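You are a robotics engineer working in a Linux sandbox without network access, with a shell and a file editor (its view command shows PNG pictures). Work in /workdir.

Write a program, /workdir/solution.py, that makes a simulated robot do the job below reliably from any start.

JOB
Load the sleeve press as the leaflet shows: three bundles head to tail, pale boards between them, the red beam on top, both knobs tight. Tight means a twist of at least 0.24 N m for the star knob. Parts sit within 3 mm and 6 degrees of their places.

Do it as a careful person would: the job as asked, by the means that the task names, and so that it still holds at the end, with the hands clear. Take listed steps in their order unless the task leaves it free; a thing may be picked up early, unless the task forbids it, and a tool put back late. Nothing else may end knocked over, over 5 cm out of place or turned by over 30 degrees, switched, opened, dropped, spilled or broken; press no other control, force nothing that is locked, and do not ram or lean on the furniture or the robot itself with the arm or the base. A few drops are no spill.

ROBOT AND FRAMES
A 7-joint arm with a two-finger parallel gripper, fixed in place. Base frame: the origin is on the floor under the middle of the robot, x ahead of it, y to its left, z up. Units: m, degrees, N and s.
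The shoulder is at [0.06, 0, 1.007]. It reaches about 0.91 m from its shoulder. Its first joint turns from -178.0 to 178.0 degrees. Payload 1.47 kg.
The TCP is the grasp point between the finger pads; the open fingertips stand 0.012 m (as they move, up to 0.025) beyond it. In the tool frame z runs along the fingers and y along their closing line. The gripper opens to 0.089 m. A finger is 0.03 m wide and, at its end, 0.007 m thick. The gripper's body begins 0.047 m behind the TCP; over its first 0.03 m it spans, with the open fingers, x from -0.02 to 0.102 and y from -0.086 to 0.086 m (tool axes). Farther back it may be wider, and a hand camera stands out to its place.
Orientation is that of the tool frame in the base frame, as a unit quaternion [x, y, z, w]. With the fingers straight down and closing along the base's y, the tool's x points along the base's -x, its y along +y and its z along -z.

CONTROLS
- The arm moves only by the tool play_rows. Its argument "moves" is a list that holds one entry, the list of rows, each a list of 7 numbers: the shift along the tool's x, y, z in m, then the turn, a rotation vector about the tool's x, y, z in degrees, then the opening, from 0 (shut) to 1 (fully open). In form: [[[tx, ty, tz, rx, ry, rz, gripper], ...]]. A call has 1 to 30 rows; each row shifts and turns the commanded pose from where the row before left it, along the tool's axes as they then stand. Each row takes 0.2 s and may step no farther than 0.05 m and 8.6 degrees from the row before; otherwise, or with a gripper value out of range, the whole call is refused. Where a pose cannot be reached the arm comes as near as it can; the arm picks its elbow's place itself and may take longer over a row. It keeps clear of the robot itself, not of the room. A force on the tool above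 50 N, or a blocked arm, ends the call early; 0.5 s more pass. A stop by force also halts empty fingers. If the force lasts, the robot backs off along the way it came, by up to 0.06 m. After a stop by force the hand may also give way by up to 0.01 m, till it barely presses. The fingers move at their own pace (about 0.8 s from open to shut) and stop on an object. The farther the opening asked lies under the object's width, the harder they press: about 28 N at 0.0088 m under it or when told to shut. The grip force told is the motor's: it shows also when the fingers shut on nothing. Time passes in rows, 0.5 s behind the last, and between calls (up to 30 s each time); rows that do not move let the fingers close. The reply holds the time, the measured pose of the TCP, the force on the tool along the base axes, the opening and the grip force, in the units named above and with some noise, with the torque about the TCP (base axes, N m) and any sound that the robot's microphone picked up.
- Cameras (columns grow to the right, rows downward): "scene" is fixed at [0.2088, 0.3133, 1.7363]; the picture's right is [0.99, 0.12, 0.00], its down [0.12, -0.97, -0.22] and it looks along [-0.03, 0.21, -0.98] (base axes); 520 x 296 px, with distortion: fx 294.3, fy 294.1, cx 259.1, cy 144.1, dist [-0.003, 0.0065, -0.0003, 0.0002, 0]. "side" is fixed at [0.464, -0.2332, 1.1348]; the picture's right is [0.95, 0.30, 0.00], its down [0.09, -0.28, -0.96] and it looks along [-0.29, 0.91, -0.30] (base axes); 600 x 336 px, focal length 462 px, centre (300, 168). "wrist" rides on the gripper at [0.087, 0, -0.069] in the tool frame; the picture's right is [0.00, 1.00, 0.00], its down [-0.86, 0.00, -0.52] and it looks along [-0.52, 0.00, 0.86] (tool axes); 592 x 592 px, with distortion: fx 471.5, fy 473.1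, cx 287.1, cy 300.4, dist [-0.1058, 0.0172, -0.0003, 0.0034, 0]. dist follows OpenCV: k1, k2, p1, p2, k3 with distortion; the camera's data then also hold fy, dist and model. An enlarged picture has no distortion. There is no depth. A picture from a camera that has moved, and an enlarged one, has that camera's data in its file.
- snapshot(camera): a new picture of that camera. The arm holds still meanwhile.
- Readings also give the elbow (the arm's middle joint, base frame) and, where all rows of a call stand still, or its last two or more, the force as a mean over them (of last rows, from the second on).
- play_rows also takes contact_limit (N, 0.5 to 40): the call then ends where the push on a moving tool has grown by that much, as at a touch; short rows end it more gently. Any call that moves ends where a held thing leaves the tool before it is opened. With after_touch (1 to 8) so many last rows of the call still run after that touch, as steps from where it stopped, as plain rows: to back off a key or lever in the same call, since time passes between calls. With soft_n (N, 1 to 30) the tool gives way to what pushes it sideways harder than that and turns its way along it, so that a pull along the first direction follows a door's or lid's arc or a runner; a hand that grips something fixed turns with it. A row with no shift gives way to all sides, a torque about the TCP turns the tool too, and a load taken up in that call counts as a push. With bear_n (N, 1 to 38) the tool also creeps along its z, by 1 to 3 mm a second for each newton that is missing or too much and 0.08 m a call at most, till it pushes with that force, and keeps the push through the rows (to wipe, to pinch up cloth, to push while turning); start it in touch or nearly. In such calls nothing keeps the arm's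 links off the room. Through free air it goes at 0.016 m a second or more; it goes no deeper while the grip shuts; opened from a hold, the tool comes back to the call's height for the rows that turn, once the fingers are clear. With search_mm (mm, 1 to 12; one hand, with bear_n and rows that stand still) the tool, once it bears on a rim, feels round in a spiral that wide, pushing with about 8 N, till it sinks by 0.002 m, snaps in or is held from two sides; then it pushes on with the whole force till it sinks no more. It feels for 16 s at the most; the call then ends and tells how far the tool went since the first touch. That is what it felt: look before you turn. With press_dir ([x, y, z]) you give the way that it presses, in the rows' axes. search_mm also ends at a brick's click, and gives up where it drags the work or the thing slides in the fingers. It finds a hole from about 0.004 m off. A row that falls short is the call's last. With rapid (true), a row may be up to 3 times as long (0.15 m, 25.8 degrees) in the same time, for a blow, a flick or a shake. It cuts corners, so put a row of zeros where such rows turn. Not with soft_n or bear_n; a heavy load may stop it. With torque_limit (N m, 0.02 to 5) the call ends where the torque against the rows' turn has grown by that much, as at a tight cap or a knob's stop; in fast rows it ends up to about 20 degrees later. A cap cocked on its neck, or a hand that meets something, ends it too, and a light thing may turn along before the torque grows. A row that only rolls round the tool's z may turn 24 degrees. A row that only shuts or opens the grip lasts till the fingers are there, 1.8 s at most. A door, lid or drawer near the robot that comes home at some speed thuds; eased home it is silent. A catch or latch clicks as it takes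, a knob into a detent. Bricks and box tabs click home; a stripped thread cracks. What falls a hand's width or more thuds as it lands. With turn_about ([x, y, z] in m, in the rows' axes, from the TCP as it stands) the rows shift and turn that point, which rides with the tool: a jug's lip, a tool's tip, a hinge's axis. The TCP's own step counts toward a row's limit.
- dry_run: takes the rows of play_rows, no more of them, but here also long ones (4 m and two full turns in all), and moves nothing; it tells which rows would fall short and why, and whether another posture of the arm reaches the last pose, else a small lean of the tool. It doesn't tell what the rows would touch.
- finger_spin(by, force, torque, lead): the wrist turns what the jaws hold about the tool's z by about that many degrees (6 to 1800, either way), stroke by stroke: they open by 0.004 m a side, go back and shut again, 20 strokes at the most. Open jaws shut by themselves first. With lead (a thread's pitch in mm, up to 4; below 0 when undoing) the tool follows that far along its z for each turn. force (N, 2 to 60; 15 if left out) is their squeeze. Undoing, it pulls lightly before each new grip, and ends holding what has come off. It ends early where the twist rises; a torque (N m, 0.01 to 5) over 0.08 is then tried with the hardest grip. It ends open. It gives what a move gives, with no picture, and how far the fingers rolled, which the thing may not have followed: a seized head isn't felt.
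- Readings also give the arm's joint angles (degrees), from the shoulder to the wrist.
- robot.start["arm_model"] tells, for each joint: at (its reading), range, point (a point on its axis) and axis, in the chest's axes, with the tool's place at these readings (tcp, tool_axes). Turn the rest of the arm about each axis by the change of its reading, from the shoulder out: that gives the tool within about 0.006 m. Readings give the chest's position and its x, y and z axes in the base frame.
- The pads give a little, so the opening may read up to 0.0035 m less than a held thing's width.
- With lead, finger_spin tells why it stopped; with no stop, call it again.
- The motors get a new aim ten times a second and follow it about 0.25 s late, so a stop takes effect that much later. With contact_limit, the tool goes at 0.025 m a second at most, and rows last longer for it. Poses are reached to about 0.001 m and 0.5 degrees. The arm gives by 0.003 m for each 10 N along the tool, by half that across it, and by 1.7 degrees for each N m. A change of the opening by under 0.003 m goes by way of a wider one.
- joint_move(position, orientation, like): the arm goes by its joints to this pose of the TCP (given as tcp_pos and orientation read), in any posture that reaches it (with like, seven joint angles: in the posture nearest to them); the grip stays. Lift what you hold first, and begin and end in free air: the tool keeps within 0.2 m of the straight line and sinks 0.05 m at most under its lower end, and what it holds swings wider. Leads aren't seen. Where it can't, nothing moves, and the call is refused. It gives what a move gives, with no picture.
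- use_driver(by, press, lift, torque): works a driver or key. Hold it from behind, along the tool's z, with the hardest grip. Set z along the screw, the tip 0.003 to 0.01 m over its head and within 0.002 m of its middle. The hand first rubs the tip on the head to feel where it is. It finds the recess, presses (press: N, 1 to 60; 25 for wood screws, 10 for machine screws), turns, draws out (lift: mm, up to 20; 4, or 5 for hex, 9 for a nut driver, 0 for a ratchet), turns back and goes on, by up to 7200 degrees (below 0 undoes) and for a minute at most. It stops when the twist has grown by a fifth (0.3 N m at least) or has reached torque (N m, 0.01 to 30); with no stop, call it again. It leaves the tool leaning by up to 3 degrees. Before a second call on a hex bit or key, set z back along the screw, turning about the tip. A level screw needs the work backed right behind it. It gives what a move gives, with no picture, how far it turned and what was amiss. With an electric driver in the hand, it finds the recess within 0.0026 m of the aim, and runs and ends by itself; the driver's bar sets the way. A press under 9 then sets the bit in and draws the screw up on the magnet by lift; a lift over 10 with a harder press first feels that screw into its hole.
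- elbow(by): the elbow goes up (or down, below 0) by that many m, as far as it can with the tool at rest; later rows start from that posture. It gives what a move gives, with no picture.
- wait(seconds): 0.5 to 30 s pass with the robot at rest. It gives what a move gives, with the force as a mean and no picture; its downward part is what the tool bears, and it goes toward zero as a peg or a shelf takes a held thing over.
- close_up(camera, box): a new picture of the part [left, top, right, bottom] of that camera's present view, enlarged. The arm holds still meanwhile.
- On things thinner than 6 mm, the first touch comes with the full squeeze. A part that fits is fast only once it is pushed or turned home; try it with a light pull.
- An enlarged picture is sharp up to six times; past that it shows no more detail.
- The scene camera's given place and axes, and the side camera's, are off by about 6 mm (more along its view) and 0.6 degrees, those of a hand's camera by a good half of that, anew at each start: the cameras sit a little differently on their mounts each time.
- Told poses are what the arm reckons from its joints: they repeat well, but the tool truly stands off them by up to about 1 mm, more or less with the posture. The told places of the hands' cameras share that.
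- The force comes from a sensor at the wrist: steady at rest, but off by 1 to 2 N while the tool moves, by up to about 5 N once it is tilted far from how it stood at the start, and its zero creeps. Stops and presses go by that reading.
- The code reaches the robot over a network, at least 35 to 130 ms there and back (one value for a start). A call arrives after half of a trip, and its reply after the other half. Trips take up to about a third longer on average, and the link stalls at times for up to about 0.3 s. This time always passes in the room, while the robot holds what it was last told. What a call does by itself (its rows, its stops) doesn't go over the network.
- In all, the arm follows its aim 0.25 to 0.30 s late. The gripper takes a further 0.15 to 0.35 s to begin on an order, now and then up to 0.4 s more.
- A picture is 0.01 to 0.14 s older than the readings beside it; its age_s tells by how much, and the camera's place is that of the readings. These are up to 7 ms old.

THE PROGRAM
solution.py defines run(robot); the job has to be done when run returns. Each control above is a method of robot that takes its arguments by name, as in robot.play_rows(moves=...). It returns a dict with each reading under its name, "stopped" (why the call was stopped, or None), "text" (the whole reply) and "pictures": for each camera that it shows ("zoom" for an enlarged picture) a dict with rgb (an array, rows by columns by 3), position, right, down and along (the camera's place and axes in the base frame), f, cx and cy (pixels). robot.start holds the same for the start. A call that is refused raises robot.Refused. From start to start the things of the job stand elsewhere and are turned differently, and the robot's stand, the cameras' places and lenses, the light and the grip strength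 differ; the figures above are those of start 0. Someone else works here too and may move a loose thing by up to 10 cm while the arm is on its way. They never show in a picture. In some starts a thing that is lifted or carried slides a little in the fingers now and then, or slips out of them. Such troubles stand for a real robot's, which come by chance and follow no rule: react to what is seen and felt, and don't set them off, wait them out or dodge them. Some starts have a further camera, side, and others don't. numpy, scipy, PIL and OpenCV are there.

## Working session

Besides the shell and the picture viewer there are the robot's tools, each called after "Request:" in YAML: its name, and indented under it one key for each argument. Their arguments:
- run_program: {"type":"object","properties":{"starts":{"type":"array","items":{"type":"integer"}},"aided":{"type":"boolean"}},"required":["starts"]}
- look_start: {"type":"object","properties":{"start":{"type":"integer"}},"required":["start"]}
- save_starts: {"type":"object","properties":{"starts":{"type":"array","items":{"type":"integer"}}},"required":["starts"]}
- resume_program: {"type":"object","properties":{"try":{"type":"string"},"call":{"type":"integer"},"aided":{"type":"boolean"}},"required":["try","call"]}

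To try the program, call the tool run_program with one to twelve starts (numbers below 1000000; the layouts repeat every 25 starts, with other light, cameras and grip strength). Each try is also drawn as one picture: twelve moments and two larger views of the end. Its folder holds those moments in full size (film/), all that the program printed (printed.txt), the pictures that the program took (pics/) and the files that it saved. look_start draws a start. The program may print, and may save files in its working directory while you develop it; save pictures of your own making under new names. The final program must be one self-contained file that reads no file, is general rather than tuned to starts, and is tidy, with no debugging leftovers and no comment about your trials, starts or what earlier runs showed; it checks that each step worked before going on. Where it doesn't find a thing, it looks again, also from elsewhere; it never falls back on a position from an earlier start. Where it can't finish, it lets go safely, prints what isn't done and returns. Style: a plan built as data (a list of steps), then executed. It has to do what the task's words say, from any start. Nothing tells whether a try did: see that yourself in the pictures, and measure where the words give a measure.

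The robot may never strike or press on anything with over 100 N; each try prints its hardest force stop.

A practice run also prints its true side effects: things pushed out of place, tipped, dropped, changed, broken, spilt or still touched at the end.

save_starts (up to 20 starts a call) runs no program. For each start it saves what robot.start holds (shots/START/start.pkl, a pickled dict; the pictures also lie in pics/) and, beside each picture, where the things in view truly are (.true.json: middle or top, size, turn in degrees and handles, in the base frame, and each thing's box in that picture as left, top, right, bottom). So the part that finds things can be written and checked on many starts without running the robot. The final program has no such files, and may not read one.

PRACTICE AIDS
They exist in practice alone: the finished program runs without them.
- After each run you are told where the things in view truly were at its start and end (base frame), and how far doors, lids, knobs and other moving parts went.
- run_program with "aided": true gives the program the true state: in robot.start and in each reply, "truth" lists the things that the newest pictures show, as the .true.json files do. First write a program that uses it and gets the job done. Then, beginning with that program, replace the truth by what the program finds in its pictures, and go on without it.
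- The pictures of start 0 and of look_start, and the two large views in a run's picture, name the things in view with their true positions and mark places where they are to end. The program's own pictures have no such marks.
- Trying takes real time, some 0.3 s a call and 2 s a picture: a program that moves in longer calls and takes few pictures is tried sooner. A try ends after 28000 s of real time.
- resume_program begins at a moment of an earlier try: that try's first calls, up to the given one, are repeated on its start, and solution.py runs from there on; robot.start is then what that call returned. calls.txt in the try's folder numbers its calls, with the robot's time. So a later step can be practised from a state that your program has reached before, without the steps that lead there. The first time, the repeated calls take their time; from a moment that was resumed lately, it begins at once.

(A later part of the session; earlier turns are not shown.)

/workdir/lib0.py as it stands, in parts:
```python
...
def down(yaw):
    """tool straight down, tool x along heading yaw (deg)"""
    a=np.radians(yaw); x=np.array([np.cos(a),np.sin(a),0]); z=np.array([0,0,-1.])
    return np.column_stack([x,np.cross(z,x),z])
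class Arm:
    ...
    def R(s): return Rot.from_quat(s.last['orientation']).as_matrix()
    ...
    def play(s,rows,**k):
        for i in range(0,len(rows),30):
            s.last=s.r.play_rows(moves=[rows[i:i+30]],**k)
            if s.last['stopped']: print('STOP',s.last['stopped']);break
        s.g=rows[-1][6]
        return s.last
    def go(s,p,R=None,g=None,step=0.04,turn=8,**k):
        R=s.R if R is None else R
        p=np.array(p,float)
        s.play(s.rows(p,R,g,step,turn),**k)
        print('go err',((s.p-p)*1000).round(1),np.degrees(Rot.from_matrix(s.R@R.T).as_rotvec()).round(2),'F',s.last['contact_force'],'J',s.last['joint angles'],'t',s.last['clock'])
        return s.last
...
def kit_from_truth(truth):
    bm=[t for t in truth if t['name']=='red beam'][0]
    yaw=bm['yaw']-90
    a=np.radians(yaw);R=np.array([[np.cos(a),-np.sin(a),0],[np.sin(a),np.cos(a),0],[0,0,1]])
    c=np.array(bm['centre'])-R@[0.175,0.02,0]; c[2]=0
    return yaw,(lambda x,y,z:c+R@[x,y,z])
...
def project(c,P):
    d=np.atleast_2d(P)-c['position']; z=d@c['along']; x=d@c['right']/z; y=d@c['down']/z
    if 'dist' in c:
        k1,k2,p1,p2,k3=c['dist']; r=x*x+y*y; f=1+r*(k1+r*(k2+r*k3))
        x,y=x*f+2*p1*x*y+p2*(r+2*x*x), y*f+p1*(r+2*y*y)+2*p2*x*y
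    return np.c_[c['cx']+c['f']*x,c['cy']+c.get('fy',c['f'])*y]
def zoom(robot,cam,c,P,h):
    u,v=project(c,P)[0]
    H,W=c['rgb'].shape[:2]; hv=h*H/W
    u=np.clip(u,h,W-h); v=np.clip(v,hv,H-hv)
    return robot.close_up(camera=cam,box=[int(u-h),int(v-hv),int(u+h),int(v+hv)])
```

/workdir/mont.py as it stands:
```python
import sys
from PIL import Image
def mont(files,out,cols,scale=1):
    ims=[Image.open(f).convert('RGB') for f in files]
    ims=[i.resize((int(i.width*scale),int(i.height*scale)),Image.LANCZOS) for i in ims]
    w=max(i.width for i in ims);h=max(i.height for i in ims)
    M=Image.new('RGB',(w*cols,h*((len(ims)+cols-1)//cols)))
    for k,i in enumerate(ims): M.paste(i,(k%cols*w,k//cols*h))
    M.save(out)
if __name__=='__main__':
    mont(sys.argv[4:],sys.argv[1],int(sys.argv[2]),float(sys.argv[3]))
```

View /tmp/a.png

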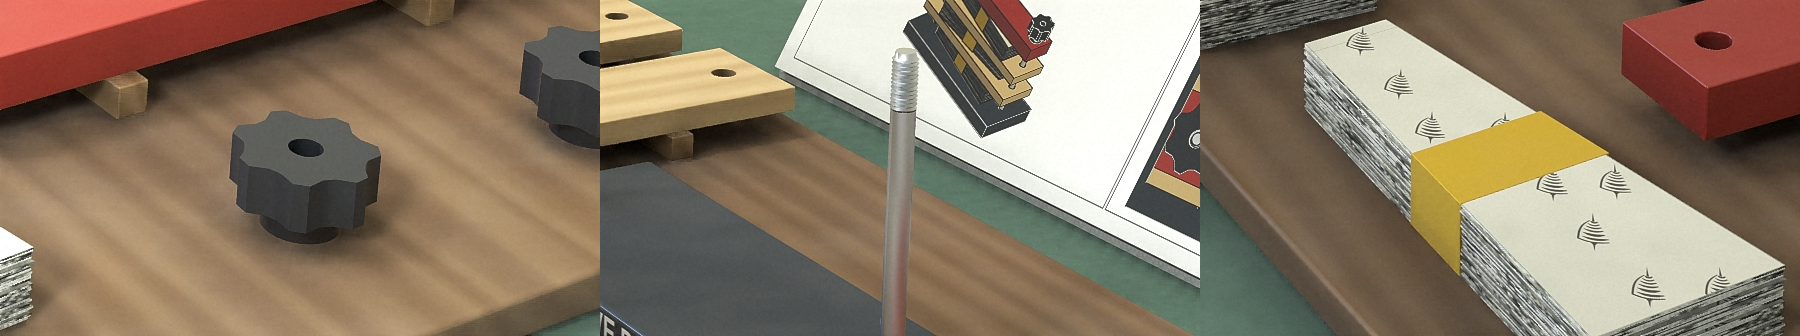

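View /tmp/b.png

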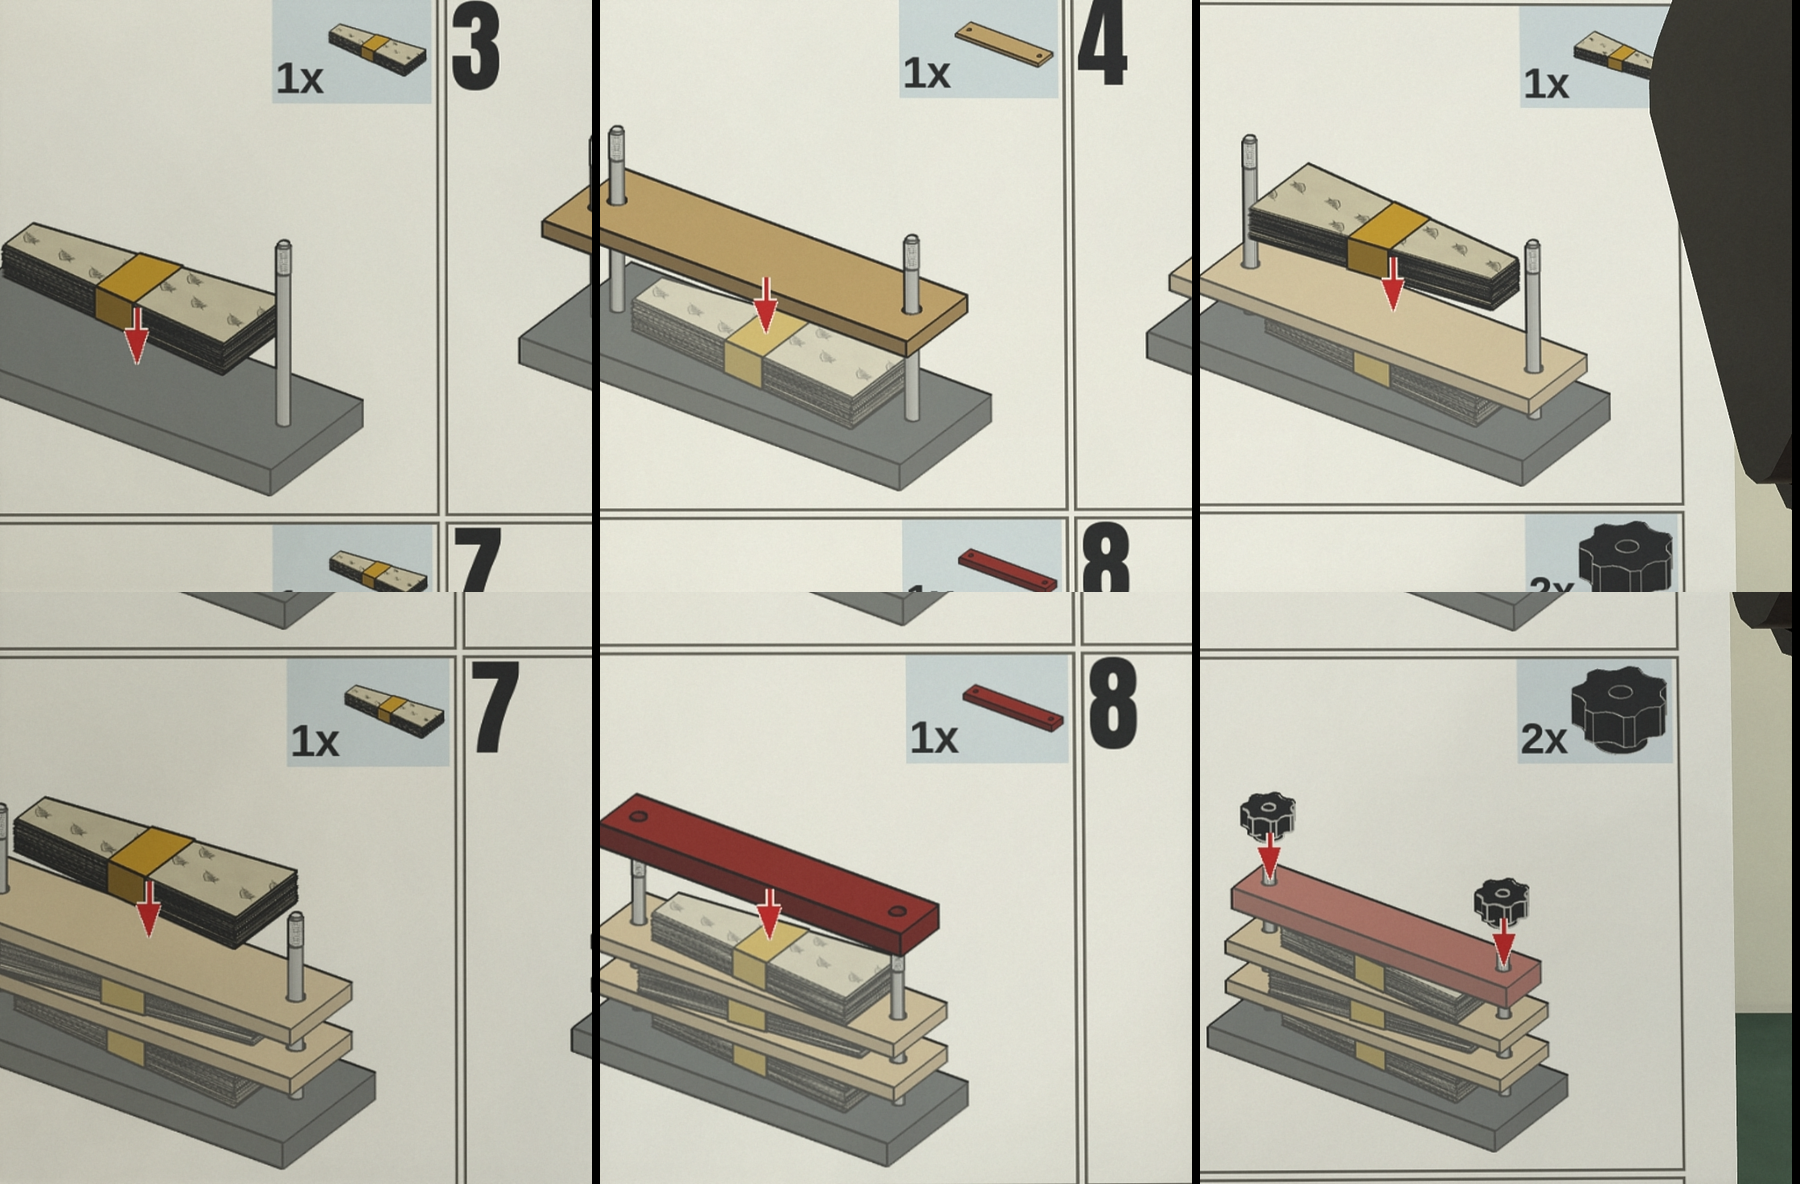

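View /tmp/c.png

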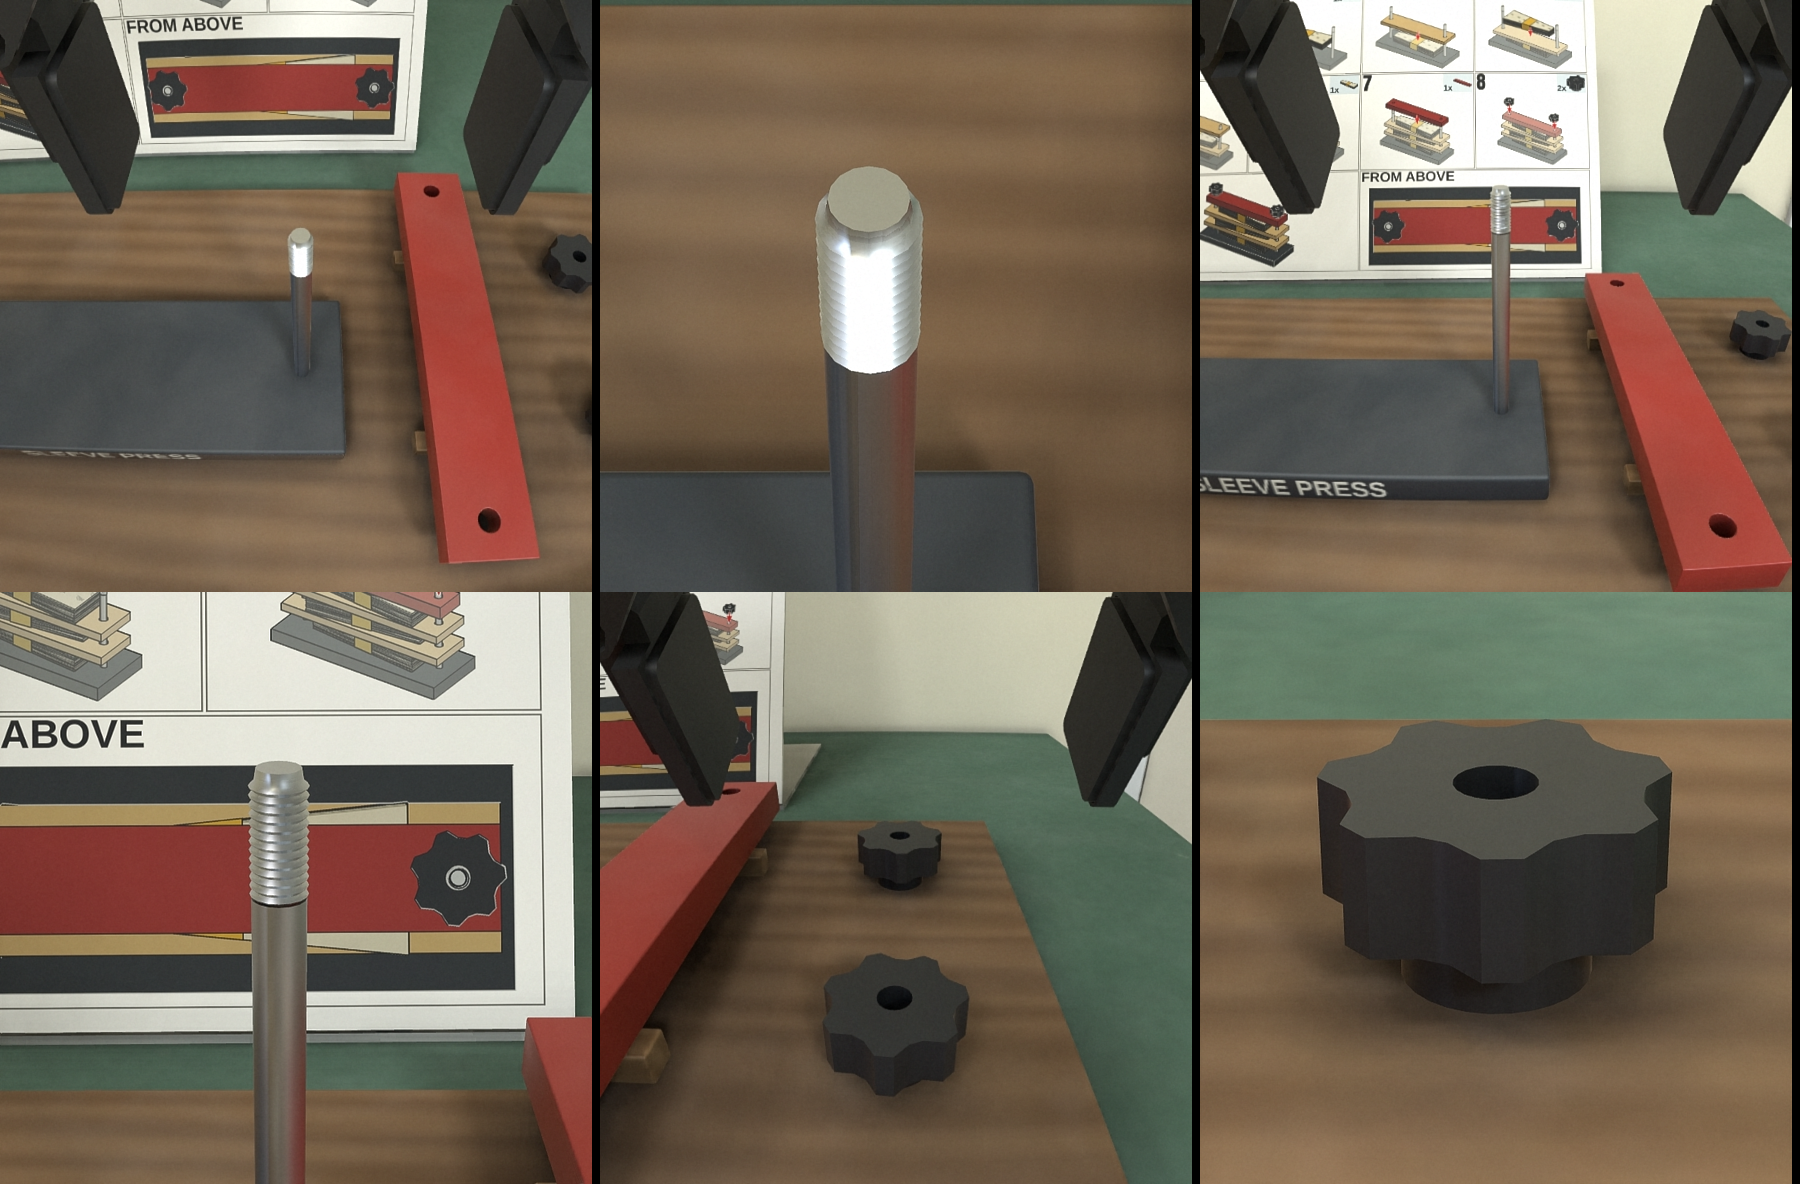

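```bash
cd /workdir; cat lib0.py > solution.py; cat >> solution.py <<'E'
def tilt(h,t): return down(h)@Rot.from_euler('y',t,degrees=True).as_matrix()
def run(robot):
    A=Arm(robot)
    yaw,K=kit_from_truth(robot.start['truth'])
    c=robot.start['pictures']['side']
    A.go(K(0.0,-0.1,1.0),down(yaw+180))
    A.go(K(0.0,-0.1,0.9),down(yaw+200))
    zoom(robot,'side',c,K(-0.03,-0.1,.97),130)
    A.go(K(0.0,-0.08,0.93),down(yaw+90))
    zoom(robot,'side',c,K(0,-0.05,1.0),130)
    for g in (1,0.8,0.62,0.45,0.38,0.2,0.0):
        A.go(K(0.0,-0.08,0.79),down(yaw+90),g=g)
        A.play([[0,0,0,0,0,0,g]]*3)
        r=A.play([[0,0,0.001,0,0,0,g]]*30,contact_limit=3)
        print('TOUCH',g,r['grip_width'],round(r['tcp_pos'][2]-0.752,4),r['contact_force'])
        if g==1: print(r['text'])
        r=A.play([[0,0,0,0,0,0,g]]*3)
        print('  still',round(r['tcp_pos'][2]-0.752,4),r['contact_force'])
    A.go(K(0.0,-0.08,0.80),down(yaw+90),g=0)
    A.go(K(0.0,0,0.80),down(yaw+90),g=0)
    r=A.play([[0,0,0.001,0,0,0,0]]*30,contact_limit=3)
    print('BED',round(r['tcp_pos'][2]-0.752,4),r['contact_force'])
    A.go(K(0.0,0,0.95),down(yaw+90),g=1)
    for t in (0,15,25,35):
        rows=A.rows(K(-0.262,0.02,0.90),tilt(yaw+90,t),n=1)
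        rows+=A.rows(K(-0.262,0.02,0.78),tilt(yaw+90,t),n=1,p0=K(-0.262,0.02,0.90),R0=tilt(yaw+90,t))
        r=robot.dry_run(moves=[rows]); print(t,r)
E
```

```text
(no output)
```

Request:
run_program:
  starts: [0]
  aided: true

```text
start 0: the program ran to its end; ended at 74 s after 41 calls; force stops 0; side effects: none; picture: runs/006_start0/film.png
truly, at the start (base frame, m): yellow strapped bundle middle [0.054, 0.634, 0.762], turned -42.0 degrees; pale pressing board middle [0.122, 0.804, 0.767], turned 45.0 degrees; yellow strapped bundle middle [0.189, 0.5, 0.762], turned -47.0 degrees; pale pressing board middle [0.182, 0.744, 0.767], turned 45.0 degrees; yellow strapped bundle middle [0.323, 0.366, 0.762], turned -41.0 degrees; red beam middle [0.431, 0.495, 0.77], turned 45.0 degrees; star knob middle [0.456, 0.4, 0.762], turned -45.0 degrees; star knob middle [0.526, 0.468, 0.762], turned -37.0 degrees; press kit board middle [0.272, 0.583, 0.751], turned -45.0 degrees; iron press bed middle [0.293, 0.605, 0.816], turned -45.0 degrees
truly, at the end (base frame, m): yellow strapped bundle middle [0.054, 0.634, 0.762], turned -42.0 degrees; pale pressing board middle [0.122, 0.804, 0.767], turned 45.0 degrees; yellow strapped bundle middle [0.189, 0.5, 0.762], turned -47.0 degrees; pale pressing board middle [0.182, 0.744, 0.767], turned 45.0 degrees; yellow strapped bundle middle [0.323, 0.366, 0.762], turned -41.0 degrees; red beam middle [0.431, 0.495, 0.77], turned 45.0 degrees; star knob middle [0.456, 0.4, 0.762], turned -45.0 degrees; star knob middle [0.526, 0.468, 0.762], turned -37.0 degrees; iron press bed middle [0.293, 0.605, 0.816], turned -45.0 degrees; press kit board middle [0.272, 0.583, 0.751], turned -45.0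 degrees; press leaflet middle [0.47, 0.824, 0.873], turned -44.0 degrees
 45.0, 'tilt': 0, 'foot_top_z': [0.762, 0.778]}, {'name': 'star knob', 'centre': [0.456, 0.4, 0.762], 'size': [0.036, 0.036, 0.021], 'yaw': -45.0, 'tilt': 0, 'foot_top_z': [0.752, 0.773]}, {'name': 'star knob', 'centre': [0.526, 0.468, 0.762], 'size': [0.036, 0.036, 0.021], 'yaw': -37.0, 'tilt': 0, 'foot_top_z': [0.752, 0.773]}, {'name': 'iron press bed', 'centre': [0.293, 0.605, 0.816], 'size': [0.23, 0.084, 0.127], 'yaw': -45.0, 'tilt': 0, 'foot_top_z': [0.752, 0.879]}, {'name': 'press kit board', 'centre': [0.272, 0.583, 0.751], 'size': [0.62, 0.34, 0.022], 'yaw': -45.0, 'tilt': 0, 'foot_top_z': [0.74, 0.762]}, {'name': 'press leaflet', 'centre': [0.47, 0.824, 0.873], 'size': [0.42, 0.193, 0.265], 'yaw': -44.0, 'tilt': 0, 'foot_top_z': [0.74, 1.005]}], 'pictures': {}}
35 {'stopped': None, 'text': 'every row is in reach', 'every row is in reach': '', 'truth': [{'name': 'yellow strapped bundle', 'centre': [0.054, 0.634, 0.762], 'size': [0.15, 0.057, 0.02], 'yaw': -42.0, 'tilt': 0, 'foot_top_z': [0.752, 0.772]}, {'name': 'pale pressing board', 'centre': [0.122, 0.804, 0.767], 'size': [0.22, 0.056, 0.01], 'yaw': 45.0, 'tilt': 0, 'foot_top_z': [0.762, 0.772]}, {'name': 'yellow strapped bundle', 'centre': [0.189, 0.5, 0.762], 'size': [0.15, 0.057, 0.02], 'yaw': -47.0, 'tilt': 0, 'foot_top_z': [0.752, 0.772]}, {'name': 'pale pressing board', 'centre': [0.182, 0.744, 0.767], 'size': [0.22, 0.056, 0.01], 'yaw': 45.0, 'tilt': 0, 'foot_top_z': [0.762, 0.772]}, {'name': 'yellow strapped bundle', 'centre': [0.323, 0.366, 0.762], 'size': [0.15, 0.057, 0.02], 'yaw': -41.0, 'tilt': 0, 'foot_top_z': [0.752, 0.772]}, {'name': 'red beam', 'centre': [0.431, 0.495, 0.77], 'size': [0.22, 0.04, 0.016], 'yaw': 45.0, 'tilt':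 0, 'foot_top_z': [0.762, 0.778]}, {'name': 'star knob', 'centre': [0.456, 0.4, 0.762], 'size': [0.036, 0.036, 0.021], 'yaw': -45.0, 'tilt': 0, 'foot_top_z': [0.752, 0.773]}, {'name': 'star knob', 'centre': [0.526, 0.468, 0.762], 'size': [0.036, 0.036, 0.021], 'yaw': -37.0, 'tilt': 0, 'foot_top_z': [0.752, 0.773]}, {'name': 'iron press bed', 'centre': [0.293, 0.605, 0.816], 'size': [0.23, 0.084, 0.127], 'yaw': -45.0, 'tilt': 0, 'foot_top_z': [0.752, 0.879]}, {'name': 'press kit board', 'centre': [0.272, 0.583, 0.751], 'size': [0.62, 0.34, 0.022], 'yaw': -45.0, 'tilt': 0, 'foot_top_z': [0.74, 0.762]}, {'name': 'press leaflet', 'centre': [0.47, 0.824, 0.873], 'size': [0.42, 0.193, 0.265], 'yaw': -44.0, 'tilt': 0, 'foot_top_z': [0.74, 1.005]}], 'pictures': {}}
```

```bash
cd /workdir; sed "s/'truth.*//" runs/006_start0/printed.txt | cut -c1-330; python3 mont.py /tmp/a.png 2 1.5 runs/006_start0/pics/*zoom.png
```

```text
go err [-0.8  0.1 -0.6] [-0.15 -0.06 -0.03] F [0.0, 0.0, 0.1] J [78.1, 16.3, -5.9, 90.9, 1.7, 73.0, -63.0] t 2.6
go err [0.1 0.4 1.1] [ 0.27  0.17 -0.07] F [0.1, 0.3, 0.3] J [77.4, 20.2, -5.0, 102.0, 2.4, 57.7, -83.4] t 3.9
go err [ 0.4 -0.2  0.3] [0.   0.   0.03] F [-0.1, 0.0, 0.1] J [88.7, 23.1, -19.8, 94.2, 8.4, 64.2, 21.5] t 7.4
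go err [ 1.1 -0.2 -0.1] [-0.11 -0.04  0.18] F [0.2, 0.4, 0.4] J [87.7, 34.3, -17.8, 101.9, 13.8, 46.0, 17.9] t 9.0
STOP stopped in row 27: the force on the tool changed by as much as was asked; the commanded pose now lies on the row's line, as far along as the tool got
TOUCH 1 0.0887 0.0123 [-0.1, 0.0, 0.5]
clock: 17.1
tcp_pos: [0.2367, 0.5482, 0.7643]
orientation: [0.923, 0.385, 0.0, 0.0]
contact_force: [-0.1, 0.0, 0.5]
wrist_torque: [-0.01, -0.01, 0.0]
grip_width: 0.0887
finger_force: 0.0
joint angles: [86.9, 37.1, -16.7, 102.1, 14.7, 43.0, 17.3]
elbow: [0.087, 0.2161, 1.2111]
joints allow a turn about the tool's z of: [180.0, -230.0]
chest position: [0.0001, 0.0, 1.0069]
chest axes: [[1.0, 0.0, 0.0], [0.0, 1.0, 0.0], [0.0, 0.0, 1.0]]
stopped in row 27: the force on the tool changed by as much as was asked; the commanded pose now lies on the row's line, as far along as the tool got
  still 0.0123 [-0.1, 0.0, 0.3]
go err [ 0.3 -0.1 -0.6] [ 0.    0.   -0.23] F [0.0, 0.0, 0.0] J [87.4, 34.2, -17.4, 102.0, 13.5, 45.8, 18.6] t 19.7
STOP stopped in row 21: the force on the tool changed by as much as was asked; the commanded pose now lies on the row's line, as far along as the tool got
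TOUCH 0.8 0.0707 0.0185 [0.0, 0.1, 0.3]
  still 0.0185 [0.0, 0.1, 0.2]
go err [-0.1  0.5  0. ] [ 0.    0.   -0.23] F [-0.2, 0.1, 0.2] J [87.0, 34.2, -16.9, 101.9, 13.2, 45.8, 18.9] t 28.5
STOP stopped in row 18: the force on the tool changed by as much as was asked; the commanded pose now lies on the row's line, as far along as the tool got
TOUCH 0.62 0.0547 0.0222 [-0.2, 0.1, 0.7]
  still 0.0222 [-0.2, 0.0, 0.4]
go err [ 0.4 -0.  -0.5] [0.   0.   0.28] F [-0.1, 0.3, 0.2] J [86.6, 34.1, -16.5, 102.0, 12.8, 45.7, 18.5] t 36.6
STOP stopped in row 17: the force on the tool changed by as much as was asked; the commanded pose now lies on the row's line, as far along as the tool got
TOUCH 0.45 0.04 0.024 [-0.1, 0.3, 0.6]
  still 0.024 [0.0, -0.1, 0.4]
go err [-0.2 -0.5  0.3] [ 0.    0.   -0.18] F [0.1, 0.3, 0.1] J [86.4, 34.0, -16.2, 102.0, 12.6, 45.8, 19.2] t 44.5
STOP stopped in row 16: the force on the tool changed by as much as was asked; the commanded pose now lies on the row's line, as far along as the tool got
TOUCH 0.38 0.034 0.0247 [-0.1, 0.0, 0.7]
  still 0.0247 [-0.2, 0.1, 0.5]
go err [ 0.3  0.3 -0.3] [-0.04  0.11  0.28] F [-0.1, 0.2, 0.2] J [86.0, 34.1, -15.8, 101.9, 12.3, 45.8, 18.8] t 52.2
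STOP stopped in row 15: the force on the tool changed by as much as was asked; the commanded pose now lies on the row's line, as far along as the tool got
TOUCH 0.2 0.018 0.0253 [-0.1, -0.1, 0.6]
  still 0.0253 [-0.1, 0.1, 0.5]
go err [-0.3 -0.4  0. ] [-0.04  0.11 -0.18] F [0.0, 0.1, 0.2] J [85.9, 33.9, -15.7, 102.0, 12.1, 45.8, 19.5] t 59.7
STOP stopped in row 15: the force on the tool changed by as much as was asked; the commanded pose now lies on the row's line, as far along as the tool got
TOUCH 0.0 0.0 0.0245 [-0.1, 0.1, 0.6]
  still 0.0245 [-0.2, 0.1, 0.3]
go err [-0.2 -1.  -0.9] [-0.11 -0.04 -0.18] F [-0.4, 0.0, 0.1] J [85.8, 32.8, -15.5, 102.0, 11.5, 46.8, 19.9] t 66.8
go err [-0.4  1.5  1.1] [-0.11 -0.04  0.39] F [0.0, 0.2, 0.2] J [78.9, 46.6, -14.0, 77.9, 12.1, 57.1, 17.1] t 68.0
STOP stopped in row 12: the force on the tool changed by as much as was asked; the commanded pose now lies on the row's line, as far along as the tool got
BED 0.0404 [-0.1, 0.3, 0.6]
go err [-0.  -0.8 -1.4] [-0.02 -0.26  0.18] F [0.1, 0.2, 0.4] J [77.8, 38.2, -13.9, 67.1, 8.6, 75.6, 19.4] t 73.2
0 {'stopped': None, 'text': 'would fall short: row 1, 2 (row 1: the arm is stretched; short by 0.161 m and 0.0 degrees; no clear posture reaches the last pose from here)', 'would fall short': 'row 1, 2 (row 1: the arm is stretched; short by 0.161 m and 0.0 degrees; no clear posture reaches the last pose from here)', 
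15 {'stopped': None, 'text': 'would fall short: row 1, 2 (row 1: the arm is stretched; short by 0.098 m and 5.0 degrees; no clear posture reaches the last pose from here; it does with the tool turned by [30.0, -1.0, 5.0] degrees about the base axes)', 'would fall short': 'row 1, 2 (row 1: the arm is stretched; short by 0.098 m a
25 {'stopped': None, 'text': 'would fall short: row 1, 2 (row 1: the arm is stretched; short by 0.037 m and 3.0 degrees; no clear posture reaches the last pose from here; it does with the tool turned by [19.0, 19.0, 13.0] degrees about the base axes)', 'would fall short': 'row 1, 2 (row 1: the arm is stretched; short by 0.037 m 
35 {'stopped': None, 'text': 'every row is in reach', 'every row is in reach': '', 
```

View /tmp/a.png

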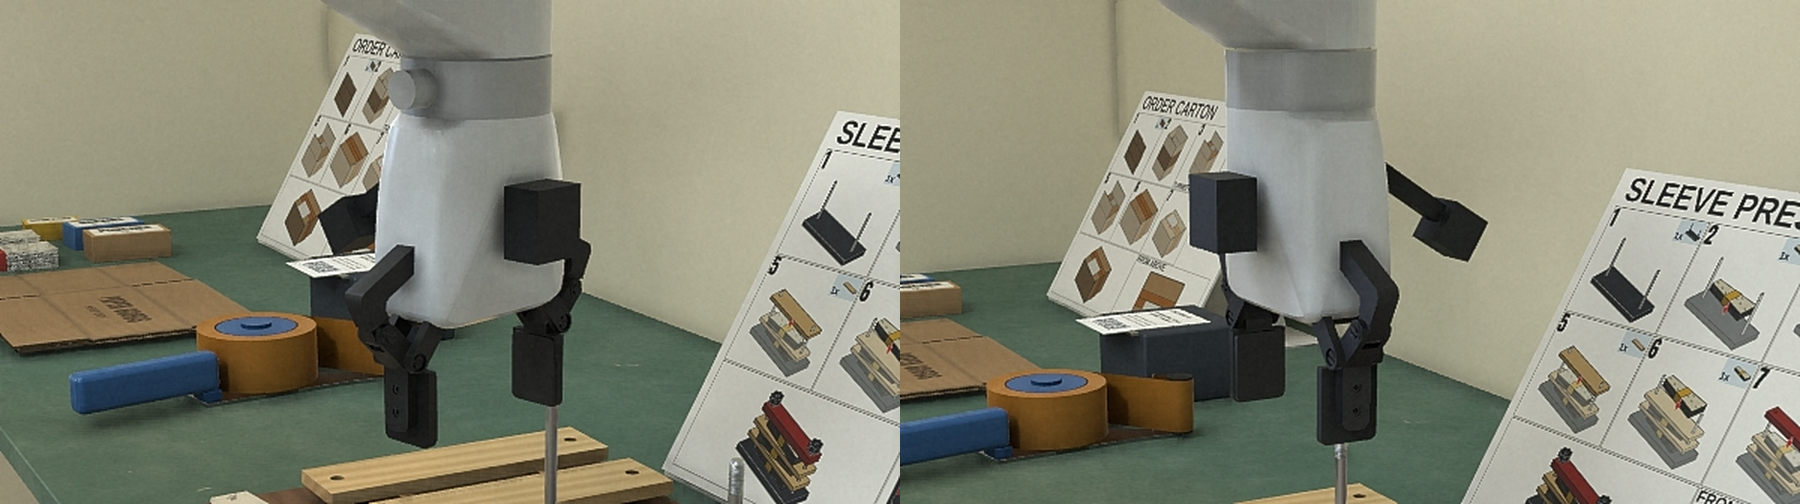

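```bash
cd /workdir; cat > dv.py <<'E'
import json,numpy as np,cv2
from lib0 import *
def loadpic(f):
    c=json.load(open(f[:-4]+'.json'))
    for k in ('position','right','down','along','dist'):
        if k in c: c[k]=np.array(c[k],float)
    c['rgb']=cv2.imread(f)[:,:,::-1].copy()
    return c
E
python3 - <<'E'
from dv import *
import glob
c=loadpic(sorted(glob.glob('runs/006_start0/pics/*zoom.png'))[1])
yaw,K=kit_from_truth([{'name':'red beam','centre':[0.431, 0.495, 0.77],'yaw':45}])
p=K(0,-0.08,0.93);R=down(yaw+90)
S=3;im=cv2.resize(c['rgb'],None,fx=S,fy=S,interpolation=cv2.INTER_CUBIC)
for x in range(-80,121,20):
    a,b=project(c,np.array([p+R@[x/1e3,0,0.03],p+R@[x/1e3,0,-0.2]]))*S
    cv2.line(im,tuple(a.astype(int)),tuple(b.astype(int)),(255,0,0),1); cv2.putText(im,str(x),tuple(a.astype(int)),0,0.5,(255,255,0))
for z in range(-200,21,20):
    a,b=project(c,np.array([p+R@[-0.08,0,z/1e3],p+R@[0.12,0,z/1e3]]))*S
    cv2.line(im,tuple(a.astype(int)),tuple(b.astype(int)),(255,0,0),1); cv2.putText(im,str(z),tuple(b.astype(int)),0,0.5,(255,255,0))
cv2.imwrite('/tmp/a.png',im[:,450:1350,::-1])
E
```

```text
(no output)
```

View /tmp/a.png

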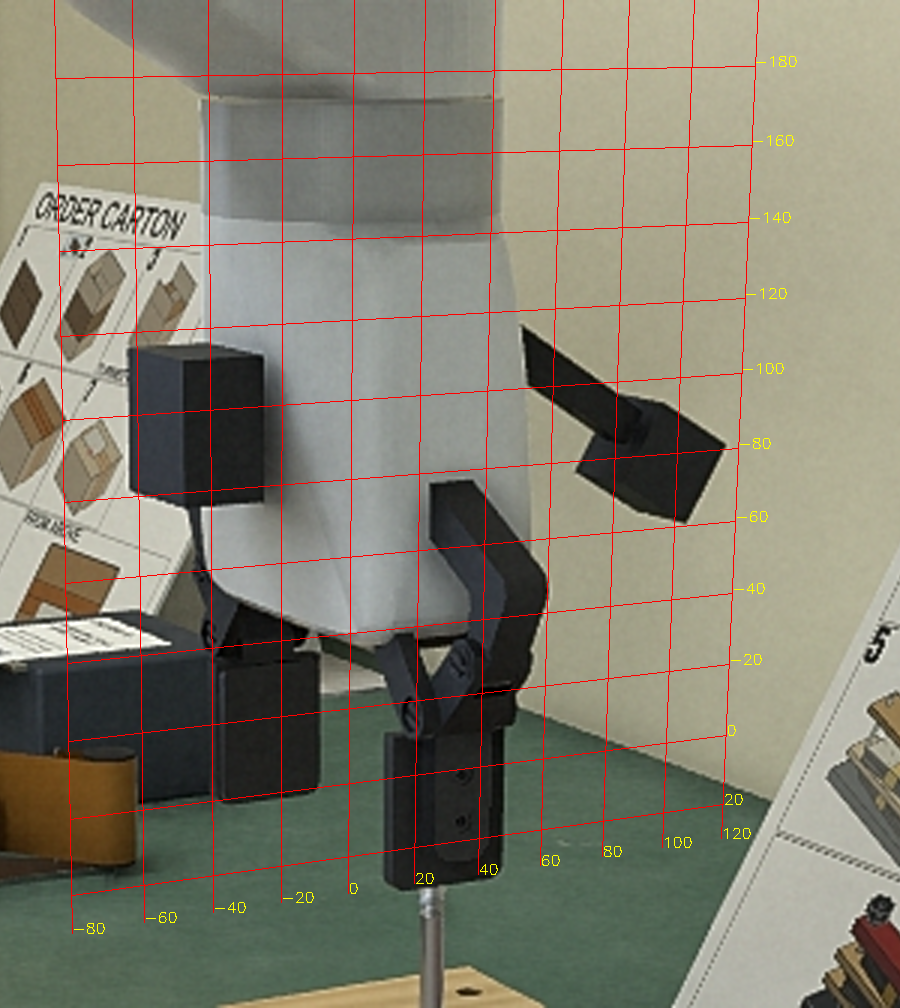

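```bash
cd /workdir; cat > lib1.py <<'E'
import numpy as np, pickle, cv2
from scipy.spatial.transform import Rotation as Rot
SH=np.array([0.06,0,1.007]); UP=np.array([0,0,1.])
def wrap(a): return (a+180)%360-180
def Rz(a): return Rot.from_euler('z',a,degrees=True).as_matrix()
def Ry(a): return Rot.from_euler('y',a,degrees=True).as_matrix()
def hand(h,t=0): return Rz(h)@np.diag([1.,-1,-1])@Ry(t)
def tip(w): return np.interp(w,[0,.018,.034,.04,.0547,.0707,.0887],[.0245,.0253,.0247,.024,.0222,.0185,.0123])
def az(p): return np.degrees(np.arctan2(p[1]-SH[1],p[0]-SH[0]))
def stretch(p,R):
    q=p-0.247*R[:,2]-SH; a=q@R[:,2]
    return np.hypot(np.sqrt(q@q-a*a)-0.076,a)
def head(R): return np.degrees(np.arctan2(R[0,1],-R[1,1]))
class Arm:
    def __init__(s,robot):
        s.r=robot; s.last=robot.start; s.g=s.last['grip_width']/0.0887; s.g=min(s.g,1); s.sync()
    @property
    def p(s): return np.array(s.last['tcp_pos'],float)
    @property
    def R(s): return Rot.from_quat(s.last['orientation']).as_matrix()
    def sync(s): s.cp,s.cR=s.p,s.R
    def play(s,poses,**k):
        for i in range(0,len(poses),30):
            rows=[]
            for p,R,g in poses[i:i+30]:
                rows.append([*map(float,s.cR.T@(p-s.cp)),*map(float,Rot.from_matrix(s.cR.T@R).as_rotvec(degrees=True)),float(g)])
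                s.cp,s.cR,s.g=p,R,g
            s.last=s.r.play_rows(moves=[rows],**k)
            ex=[l for l in s.last['text'].split('\n') if l.split(':')[0] not in ('clock','tcp_pos','orientation','contact_force','wrist_torque','grip_width','finger_force','joint angles','elbow','chest position','chest axes',"joints allow a turn about the tool's z of")]
            if ex: print('   !!',' / '.join(ex)[:250])
            if s.last['stopped'] or 'out of reach' in s.last['text'] or 'bear_n' in k: s.sync(); break
        return s.last
    def path(s,p,R,step=0.03,turn=7):
        p0,R0=s.cp,s.cR
        h0,h1=head(R0),head(R); a0=az(p0); a1=a0+wrap(az(p)-a0)
        dh=(a1+wrap(h1-a1))-(a0+wrap(h0-a0))
        L0,L1=Rz(-h0)@R0,Rz(-h1)@R; rv=Rot.from_matrix(L0.T@L1).as_rotvec()
        n=max(1,int(np.ceil(np.linalg.norm(p-p0)/step)),int(np.ceil(np.hypot(dh,np.degrees(np.linalg.norm(rv)))/turn)))
        return [(p0+(p-p0)*k/n,Rz(h0+dh*k/n)@L0@Rot.from_rotvec(rv*k/n).as_matrix(),s.g) for k in range(1,n+1)]
    def go(s,p,R=None,g=None,step=0.03,turn=7,still=1,tag='',**k):
        R=s.cR if R is None else R; p=np.array(p,float)
        if g is not None: s.g=g
        P=s.path(p,R,step,turn)
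        s.play(P+[P[-1]]*still,**k)
        s.show(tag,p,R)
        return s.last
    def show(s,tag,p=None,R=None):
        p=s.cp if p is None else p; R=s.cR if R is None else R; l=s.last
        print(tag,'t',l['clock'],'z',l['tcp_pos'][2],'e',((s.p-p)*1000).round(1),np.degrees(Rot.from_matrix(s.R@R.T).as_rotvec()).round(1),'F',l['contact_force'],l['wrist_torque'],'w',l['grip_width'],l['finger_force'],'J',np.round(l['joint angles']).astype(int),'S',round(stretch(s.p,s.R),3))
    def grip(s,g,n=2):
        s.play([(s.cp,s.cR,g)]*n); s.show('grip')
def kit_from_truth(truth):
    bm=[t for t in truth if t['name']=='red beam'][0]
    yaw=bm['yaw']-90
    R=Rz(yaw)
    c=np.array(bm['centre'])-R@[0.175,0.02,0]; c[2]=0
    return yaw,(lambda x,y,z:c+R@[x,y,z])
E
cat lib1.py > solution.py; cat >> solution.py <<'E'
def grasp_pose(c,zlow,h,t,off,w):
    """c: centre xy; lowest finger corner at zlow; pad contact off along heading"""
    R=hand(h,t); s,co=np.sin(np.radians(t)),np.cos(np.radians(t))
    p=np.array([c[0],c[1],zlow+tip(w)*co+0.015*s])+Rz(h)[:,0]*(off-(tip(w)-0.006)*s)
    return p,R
def truth(robot,name):
    r=robot.snapshot(camera='side'); out=[t for t in r['truth'] if name in t['name']]
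    print('   truth',[(t['centre'],t['yaw'],t['tilt']) for t in out]); return out
def run(robot):
    A=Arm(robot)
    yaw,K=kit_from_truth(robot.start['truth'])
    def pick(c,zlow,h,t,off,w,hover=0.92):
        p,R=grasp_pose(c,zlow,h,t,off,w)
        A.go([*p[:2],hover],R,g=min(1,(w+0.018)/0.0887),tag='hover')
        robot.snapshot(camera='wrist')
        A.go(p+UP*0.025,tag='pre'); A.go(p,step=0.005,contact_limit=6,tag='down')
        A.grip(0); robot.snapshot(camera='wrist')
        A.go(p+UP*0.01,step=0.004,tag='lift'); return p
    def place(c,zlow,h,t,off,w,hover=0.92,slow=0.012):
        p,R=grasp_pose(c,zlow,h,t,off,w)
        A.go([*A.cp[:2],hover],tag='up')
        A.go([*p[:2],hover],R,tag='carry'); robot.snapshot(camera='wrist')
        A.go(p+UP*slow,tag='pre',step=0.02); A.go(p-UP*0.004,step=0.002,contact_limit=4,tag='set')
        robot.snapshot(camera='wrist')
        A.grip((w+0.016)/0.0887)
        A.go([*A.cp[:2],hover],tag='off')
    A.go(K(-0.1,-0.12,0.98),hand(yaw+180,13))
    pick(K(-.19,-.148,0),0.755,yaw+183,13,0,0.047); place(K(0,0,0),0.771,yaw+180,13,0,0.047); truth(robot,'bundle')
    pick(K(-.177,.02,0),0.756,yaw+90,20,0.018,0.056,0.88); place(K(0,0,0),0.782,yaw+180,20,0.018,0.056,slow=0.10); truth(robot,'board')
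    pick(K(0,-.148,0),0.755,yaw+178,13,0,0.047); place(K(0,0,0),0.801,yaw+180,13,0,0.047); truth(robot,'bundle')
    A.go(K(-0.15,-0.05,0.92),hand(yaw+90,35))
    pick(K(-.262,.02,0),0.756,yaw+90,35,0,0.056,0.84); place(K(-.177,.02,0),0.756,yaw+90,35,0,0.056,0.80); truth(robot,'board')
    pick(K(-.177,.02,0),0.756,yaw+90,20,0.018,0.056,0.82); place(K(0,0,0),0.812,yaw+180,20,0.018,0.056,slow=0.07); truth(robot,'board')
    pick(K(.19,-.148,0),0.755,yaw+184,13,0,0.047); place(K(0,0,0),0.831,yaw+180,13,0,0.047); truth(robot,'bundle')
    pick(K(.175,.02,0),0.756,yaw+90,20,0.018,0.040); place(K(0,0,0),0.842,yaw+180,20,0.018,0.040,slow=0.04); truth(robot,'beam')
    pick(K(.260,-.03,0),0.758,yaw+180,0,0,0.036)
    A.go([*A.cp[:2],0.925]); A.go(K(-0.095,0,0.925),hand(yaw+135)); robot.snapshot(camera='wrist')
E
```

```text
(no output)
```

Request:
run_program:
  starts: [0]
  aided: true

```text
start 0: the program ran to its end; ended at 188 s after 126 calls; force stops 0; side effects: fp knob0 is still touched; picture: runs/007_start0/film.png
truly, at the start (base frame, m): yellow strapped bundle middle [0.054, 0.634, 0.762], turned -42.0 degrees; pale pressing board middle [0.122, 0.804, 0.767], turned 45.0 degrees; yellow strapped bundle middle [0.189, 0.5, 0.762], turned -47.0 degrees; pale pressing board middle [0.182, 0.744, 0.767], turned 45.0 degrees; yellow strapped bundle middle [0.323, 0.366, 0.762], turned -41.0 degrees; red beam middle [0.431, 0.495, 0.77], turned 45.0 degrees; star knob middle [0.456, 0.4, 0.762], turned -45.0 degrees; star knob middle [0.526, 0.468, 0.762], turned -37.0 degrees; press kit board middle [0.272, 0.583, 0.751], turned -45.0 degrees; iron press bed middle [0.293, 0.605, 0.816], turned -45.0 degrees
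truly, at the end (base frame, m): yellow strapped bundle middle [0.037, 0.669, 0.762], turned -41.0 degrees; pale pressing board middle [0.294, 0.606, 0.803], turned 135.0 degrees; yellow strapped bundle middle [0.295, 0.603, 0.788], turned -45.0 degrees; pale pressing board middle [0.293, 0.605, 0.773], turned 134.0 degrees; yellow strapped bundle middle [0.296, 0.604, 0.818], turned -45.0 degrees; red beam middle [0.294, 0.604, 0.836], turned 135.0 degrees; star knob middle [0.226, 0.672, 0.905], turned -90.0 degrees; star knob middle [0.526, 0.468, 0.762], turned -37.0 degrees; iron press bed middle [0.294, 0.605, 0.816], turned -45.0 degrees; press kit board middle [0.272, 0.583, 0.751], turned -45.0 degrees; press leaflet middle [0.47, 0.824, 0.873], turned -44.0 degrees
 0.43]
grip t 157.2 z 0.7832 e [ 1.3  0.5 -0.5] [ 0.1 -0.3  0. ] F [0.5, 1.2, 0.4] [-0.02, -0.07, 0.0] w 0.04 28.4 J [ 67  36 -14 108  13  17   0] S 0.476
lift t 158.7 z 0.7927 e [ 0.8  1.  -1. ] [ 0.  -0.2  0.1] F [0.0, 0.4, -3.6] [0.0, -0.02, 0.01] w 0.04 27.9 J [ 68  34 -14 109  13  18   1] S 0.476
up t 160.6 z 0.9184 e [ 0.1  0.6 -1.6] [ 0.  -0.2  0.1] F [0.0, 0.4, -3.5] [0.0, -0.02, 0.01] w 0.04 28.1 J [ 70  22 -18 105   6  34   5] S 0.49
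carry t 164.0 z 0.9182 e [ 0.5 -0.5 -1.8] [ 0.  -0.  -0.2] F [0.1, 0.3, -3.4] [-0.01, 0.03, 0.02] w 0.04 27.9 J [ 57  33  10  83  16  58 -78] S 0.562
pre t 165.2 z 0.9082 e [ 0.5  0.1 -1.5] [ 0.1 -0.   0.3] F [0.2, 0.3, -3.3] [-0.04, 0.04, 0.03] w 0.04 27.7 J [ 57  34  10  83  16  57 -79] S 0.561
   !! stopped in row 14: the force on the tool changed by as much as was asked; the commanded pose now lies on the row's line, as far along as the tool got
set t 168.6 z 0.8846 e [ 0.1  0.2 18.9] [ 0.1 -0.1  0.3] F [-0.2, 0.7, -3.2] [-0.05, 0.02, 0.03] w 0.04 27.7 J [ 57  36  10  85  16  54 -80] S 0.556
   !! mean force: [-0.14, 0.74, -0.94]
grip t 170.5 z 0.8848 e [ 0.1 -0.5  0.2] [0.  0.1 0. ] F [0.0, 0.4, 0.4] [-0.07, -0.02, 0.02] w 0.0556 0.0 J [ 57  36  10  85  16  54 -80] S 0.556
off t 171.8 z 0.9202 e [ 0.6 -0.6  0.2] [0.  0.1 0. ] F [0.1, 0.5, 0.3] [-0.08, -0.01, 0.03] w 0.0556 0.1 J [ 56  34  10  82  16  59 -78] S 0.563
   truth [([0.294, 0.604, 0.836], 135.0, 0)]
hover t 174.8 z 0.9206 e [-0.4 -1.   0.6] [-0.2  0.2 -0. ] F [0.0, 0.4, 0.2] [-0.06, 0.01, 0.01] w 0.0544 0.1 J [ 44  20   1  99   0  62 -90] S 0.512
pre t 176.5 z 0.8079 e [-0.3 -0.9  0.4] [-0.1  0.  -0. ] F [0.0, 0.4, 0.2] [-0.06, 0.0, 0.01] w 0.0544 0.0 J [ 46  29   0 106   0  46 -90] S 0.488
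down t 178.6 z 0.7826 e [-0.1 -0.7  0.1] [-0.1  0.  -0. ] F [-0.1, 0.5, 0.5] [-0.07, -0.01, 0.01] w 0.0544 0.1 J [ 45  31   0 106   0  43 -90] S 0.487
   !! mean force: [-0.04, 0.5, 0.4]
grip t 180.8 z 0.7826 e [-0.1 -0.6  0.1] [-0.1  0.  -0. ] F [0.0, 0.5, 0.4] [-0.07, 0.0, 0.0] w 0.036 27.8 J [ 45  31   0 106   0  43 -90] S 0.487
lift t 182.3 z 0.7925 e [ 0.4 -0.7  0. ] [-0.1  0.  -0. ] F [0.0, 0.6, 0.0] [-0.09, 0.01, 0.0] w 0.036 27.5 J [ 45  30   0 106   0  44 -90] S 0.488
 t 184.2 z 0.9254 e [-0.2 -0.6  0.4] [-0.1  0.  -0. ] F [-0.1, 0.5, -0.1] [-0.08, -0.02, -0.01] w 0.036 28.2 J [ 44  20   1  98   0  62 -90] S 0.514
 t 187.4 z 0.9245 e [ 0.1 -0.1 -0.5] [-0.2  0.   0.1] F [0.0, 0.6, 0.0] [-0.09, 0.01, 0.0] w 0.036 27.2 J [ 76  53   1  44  -1  83 -14] S 0.638
```

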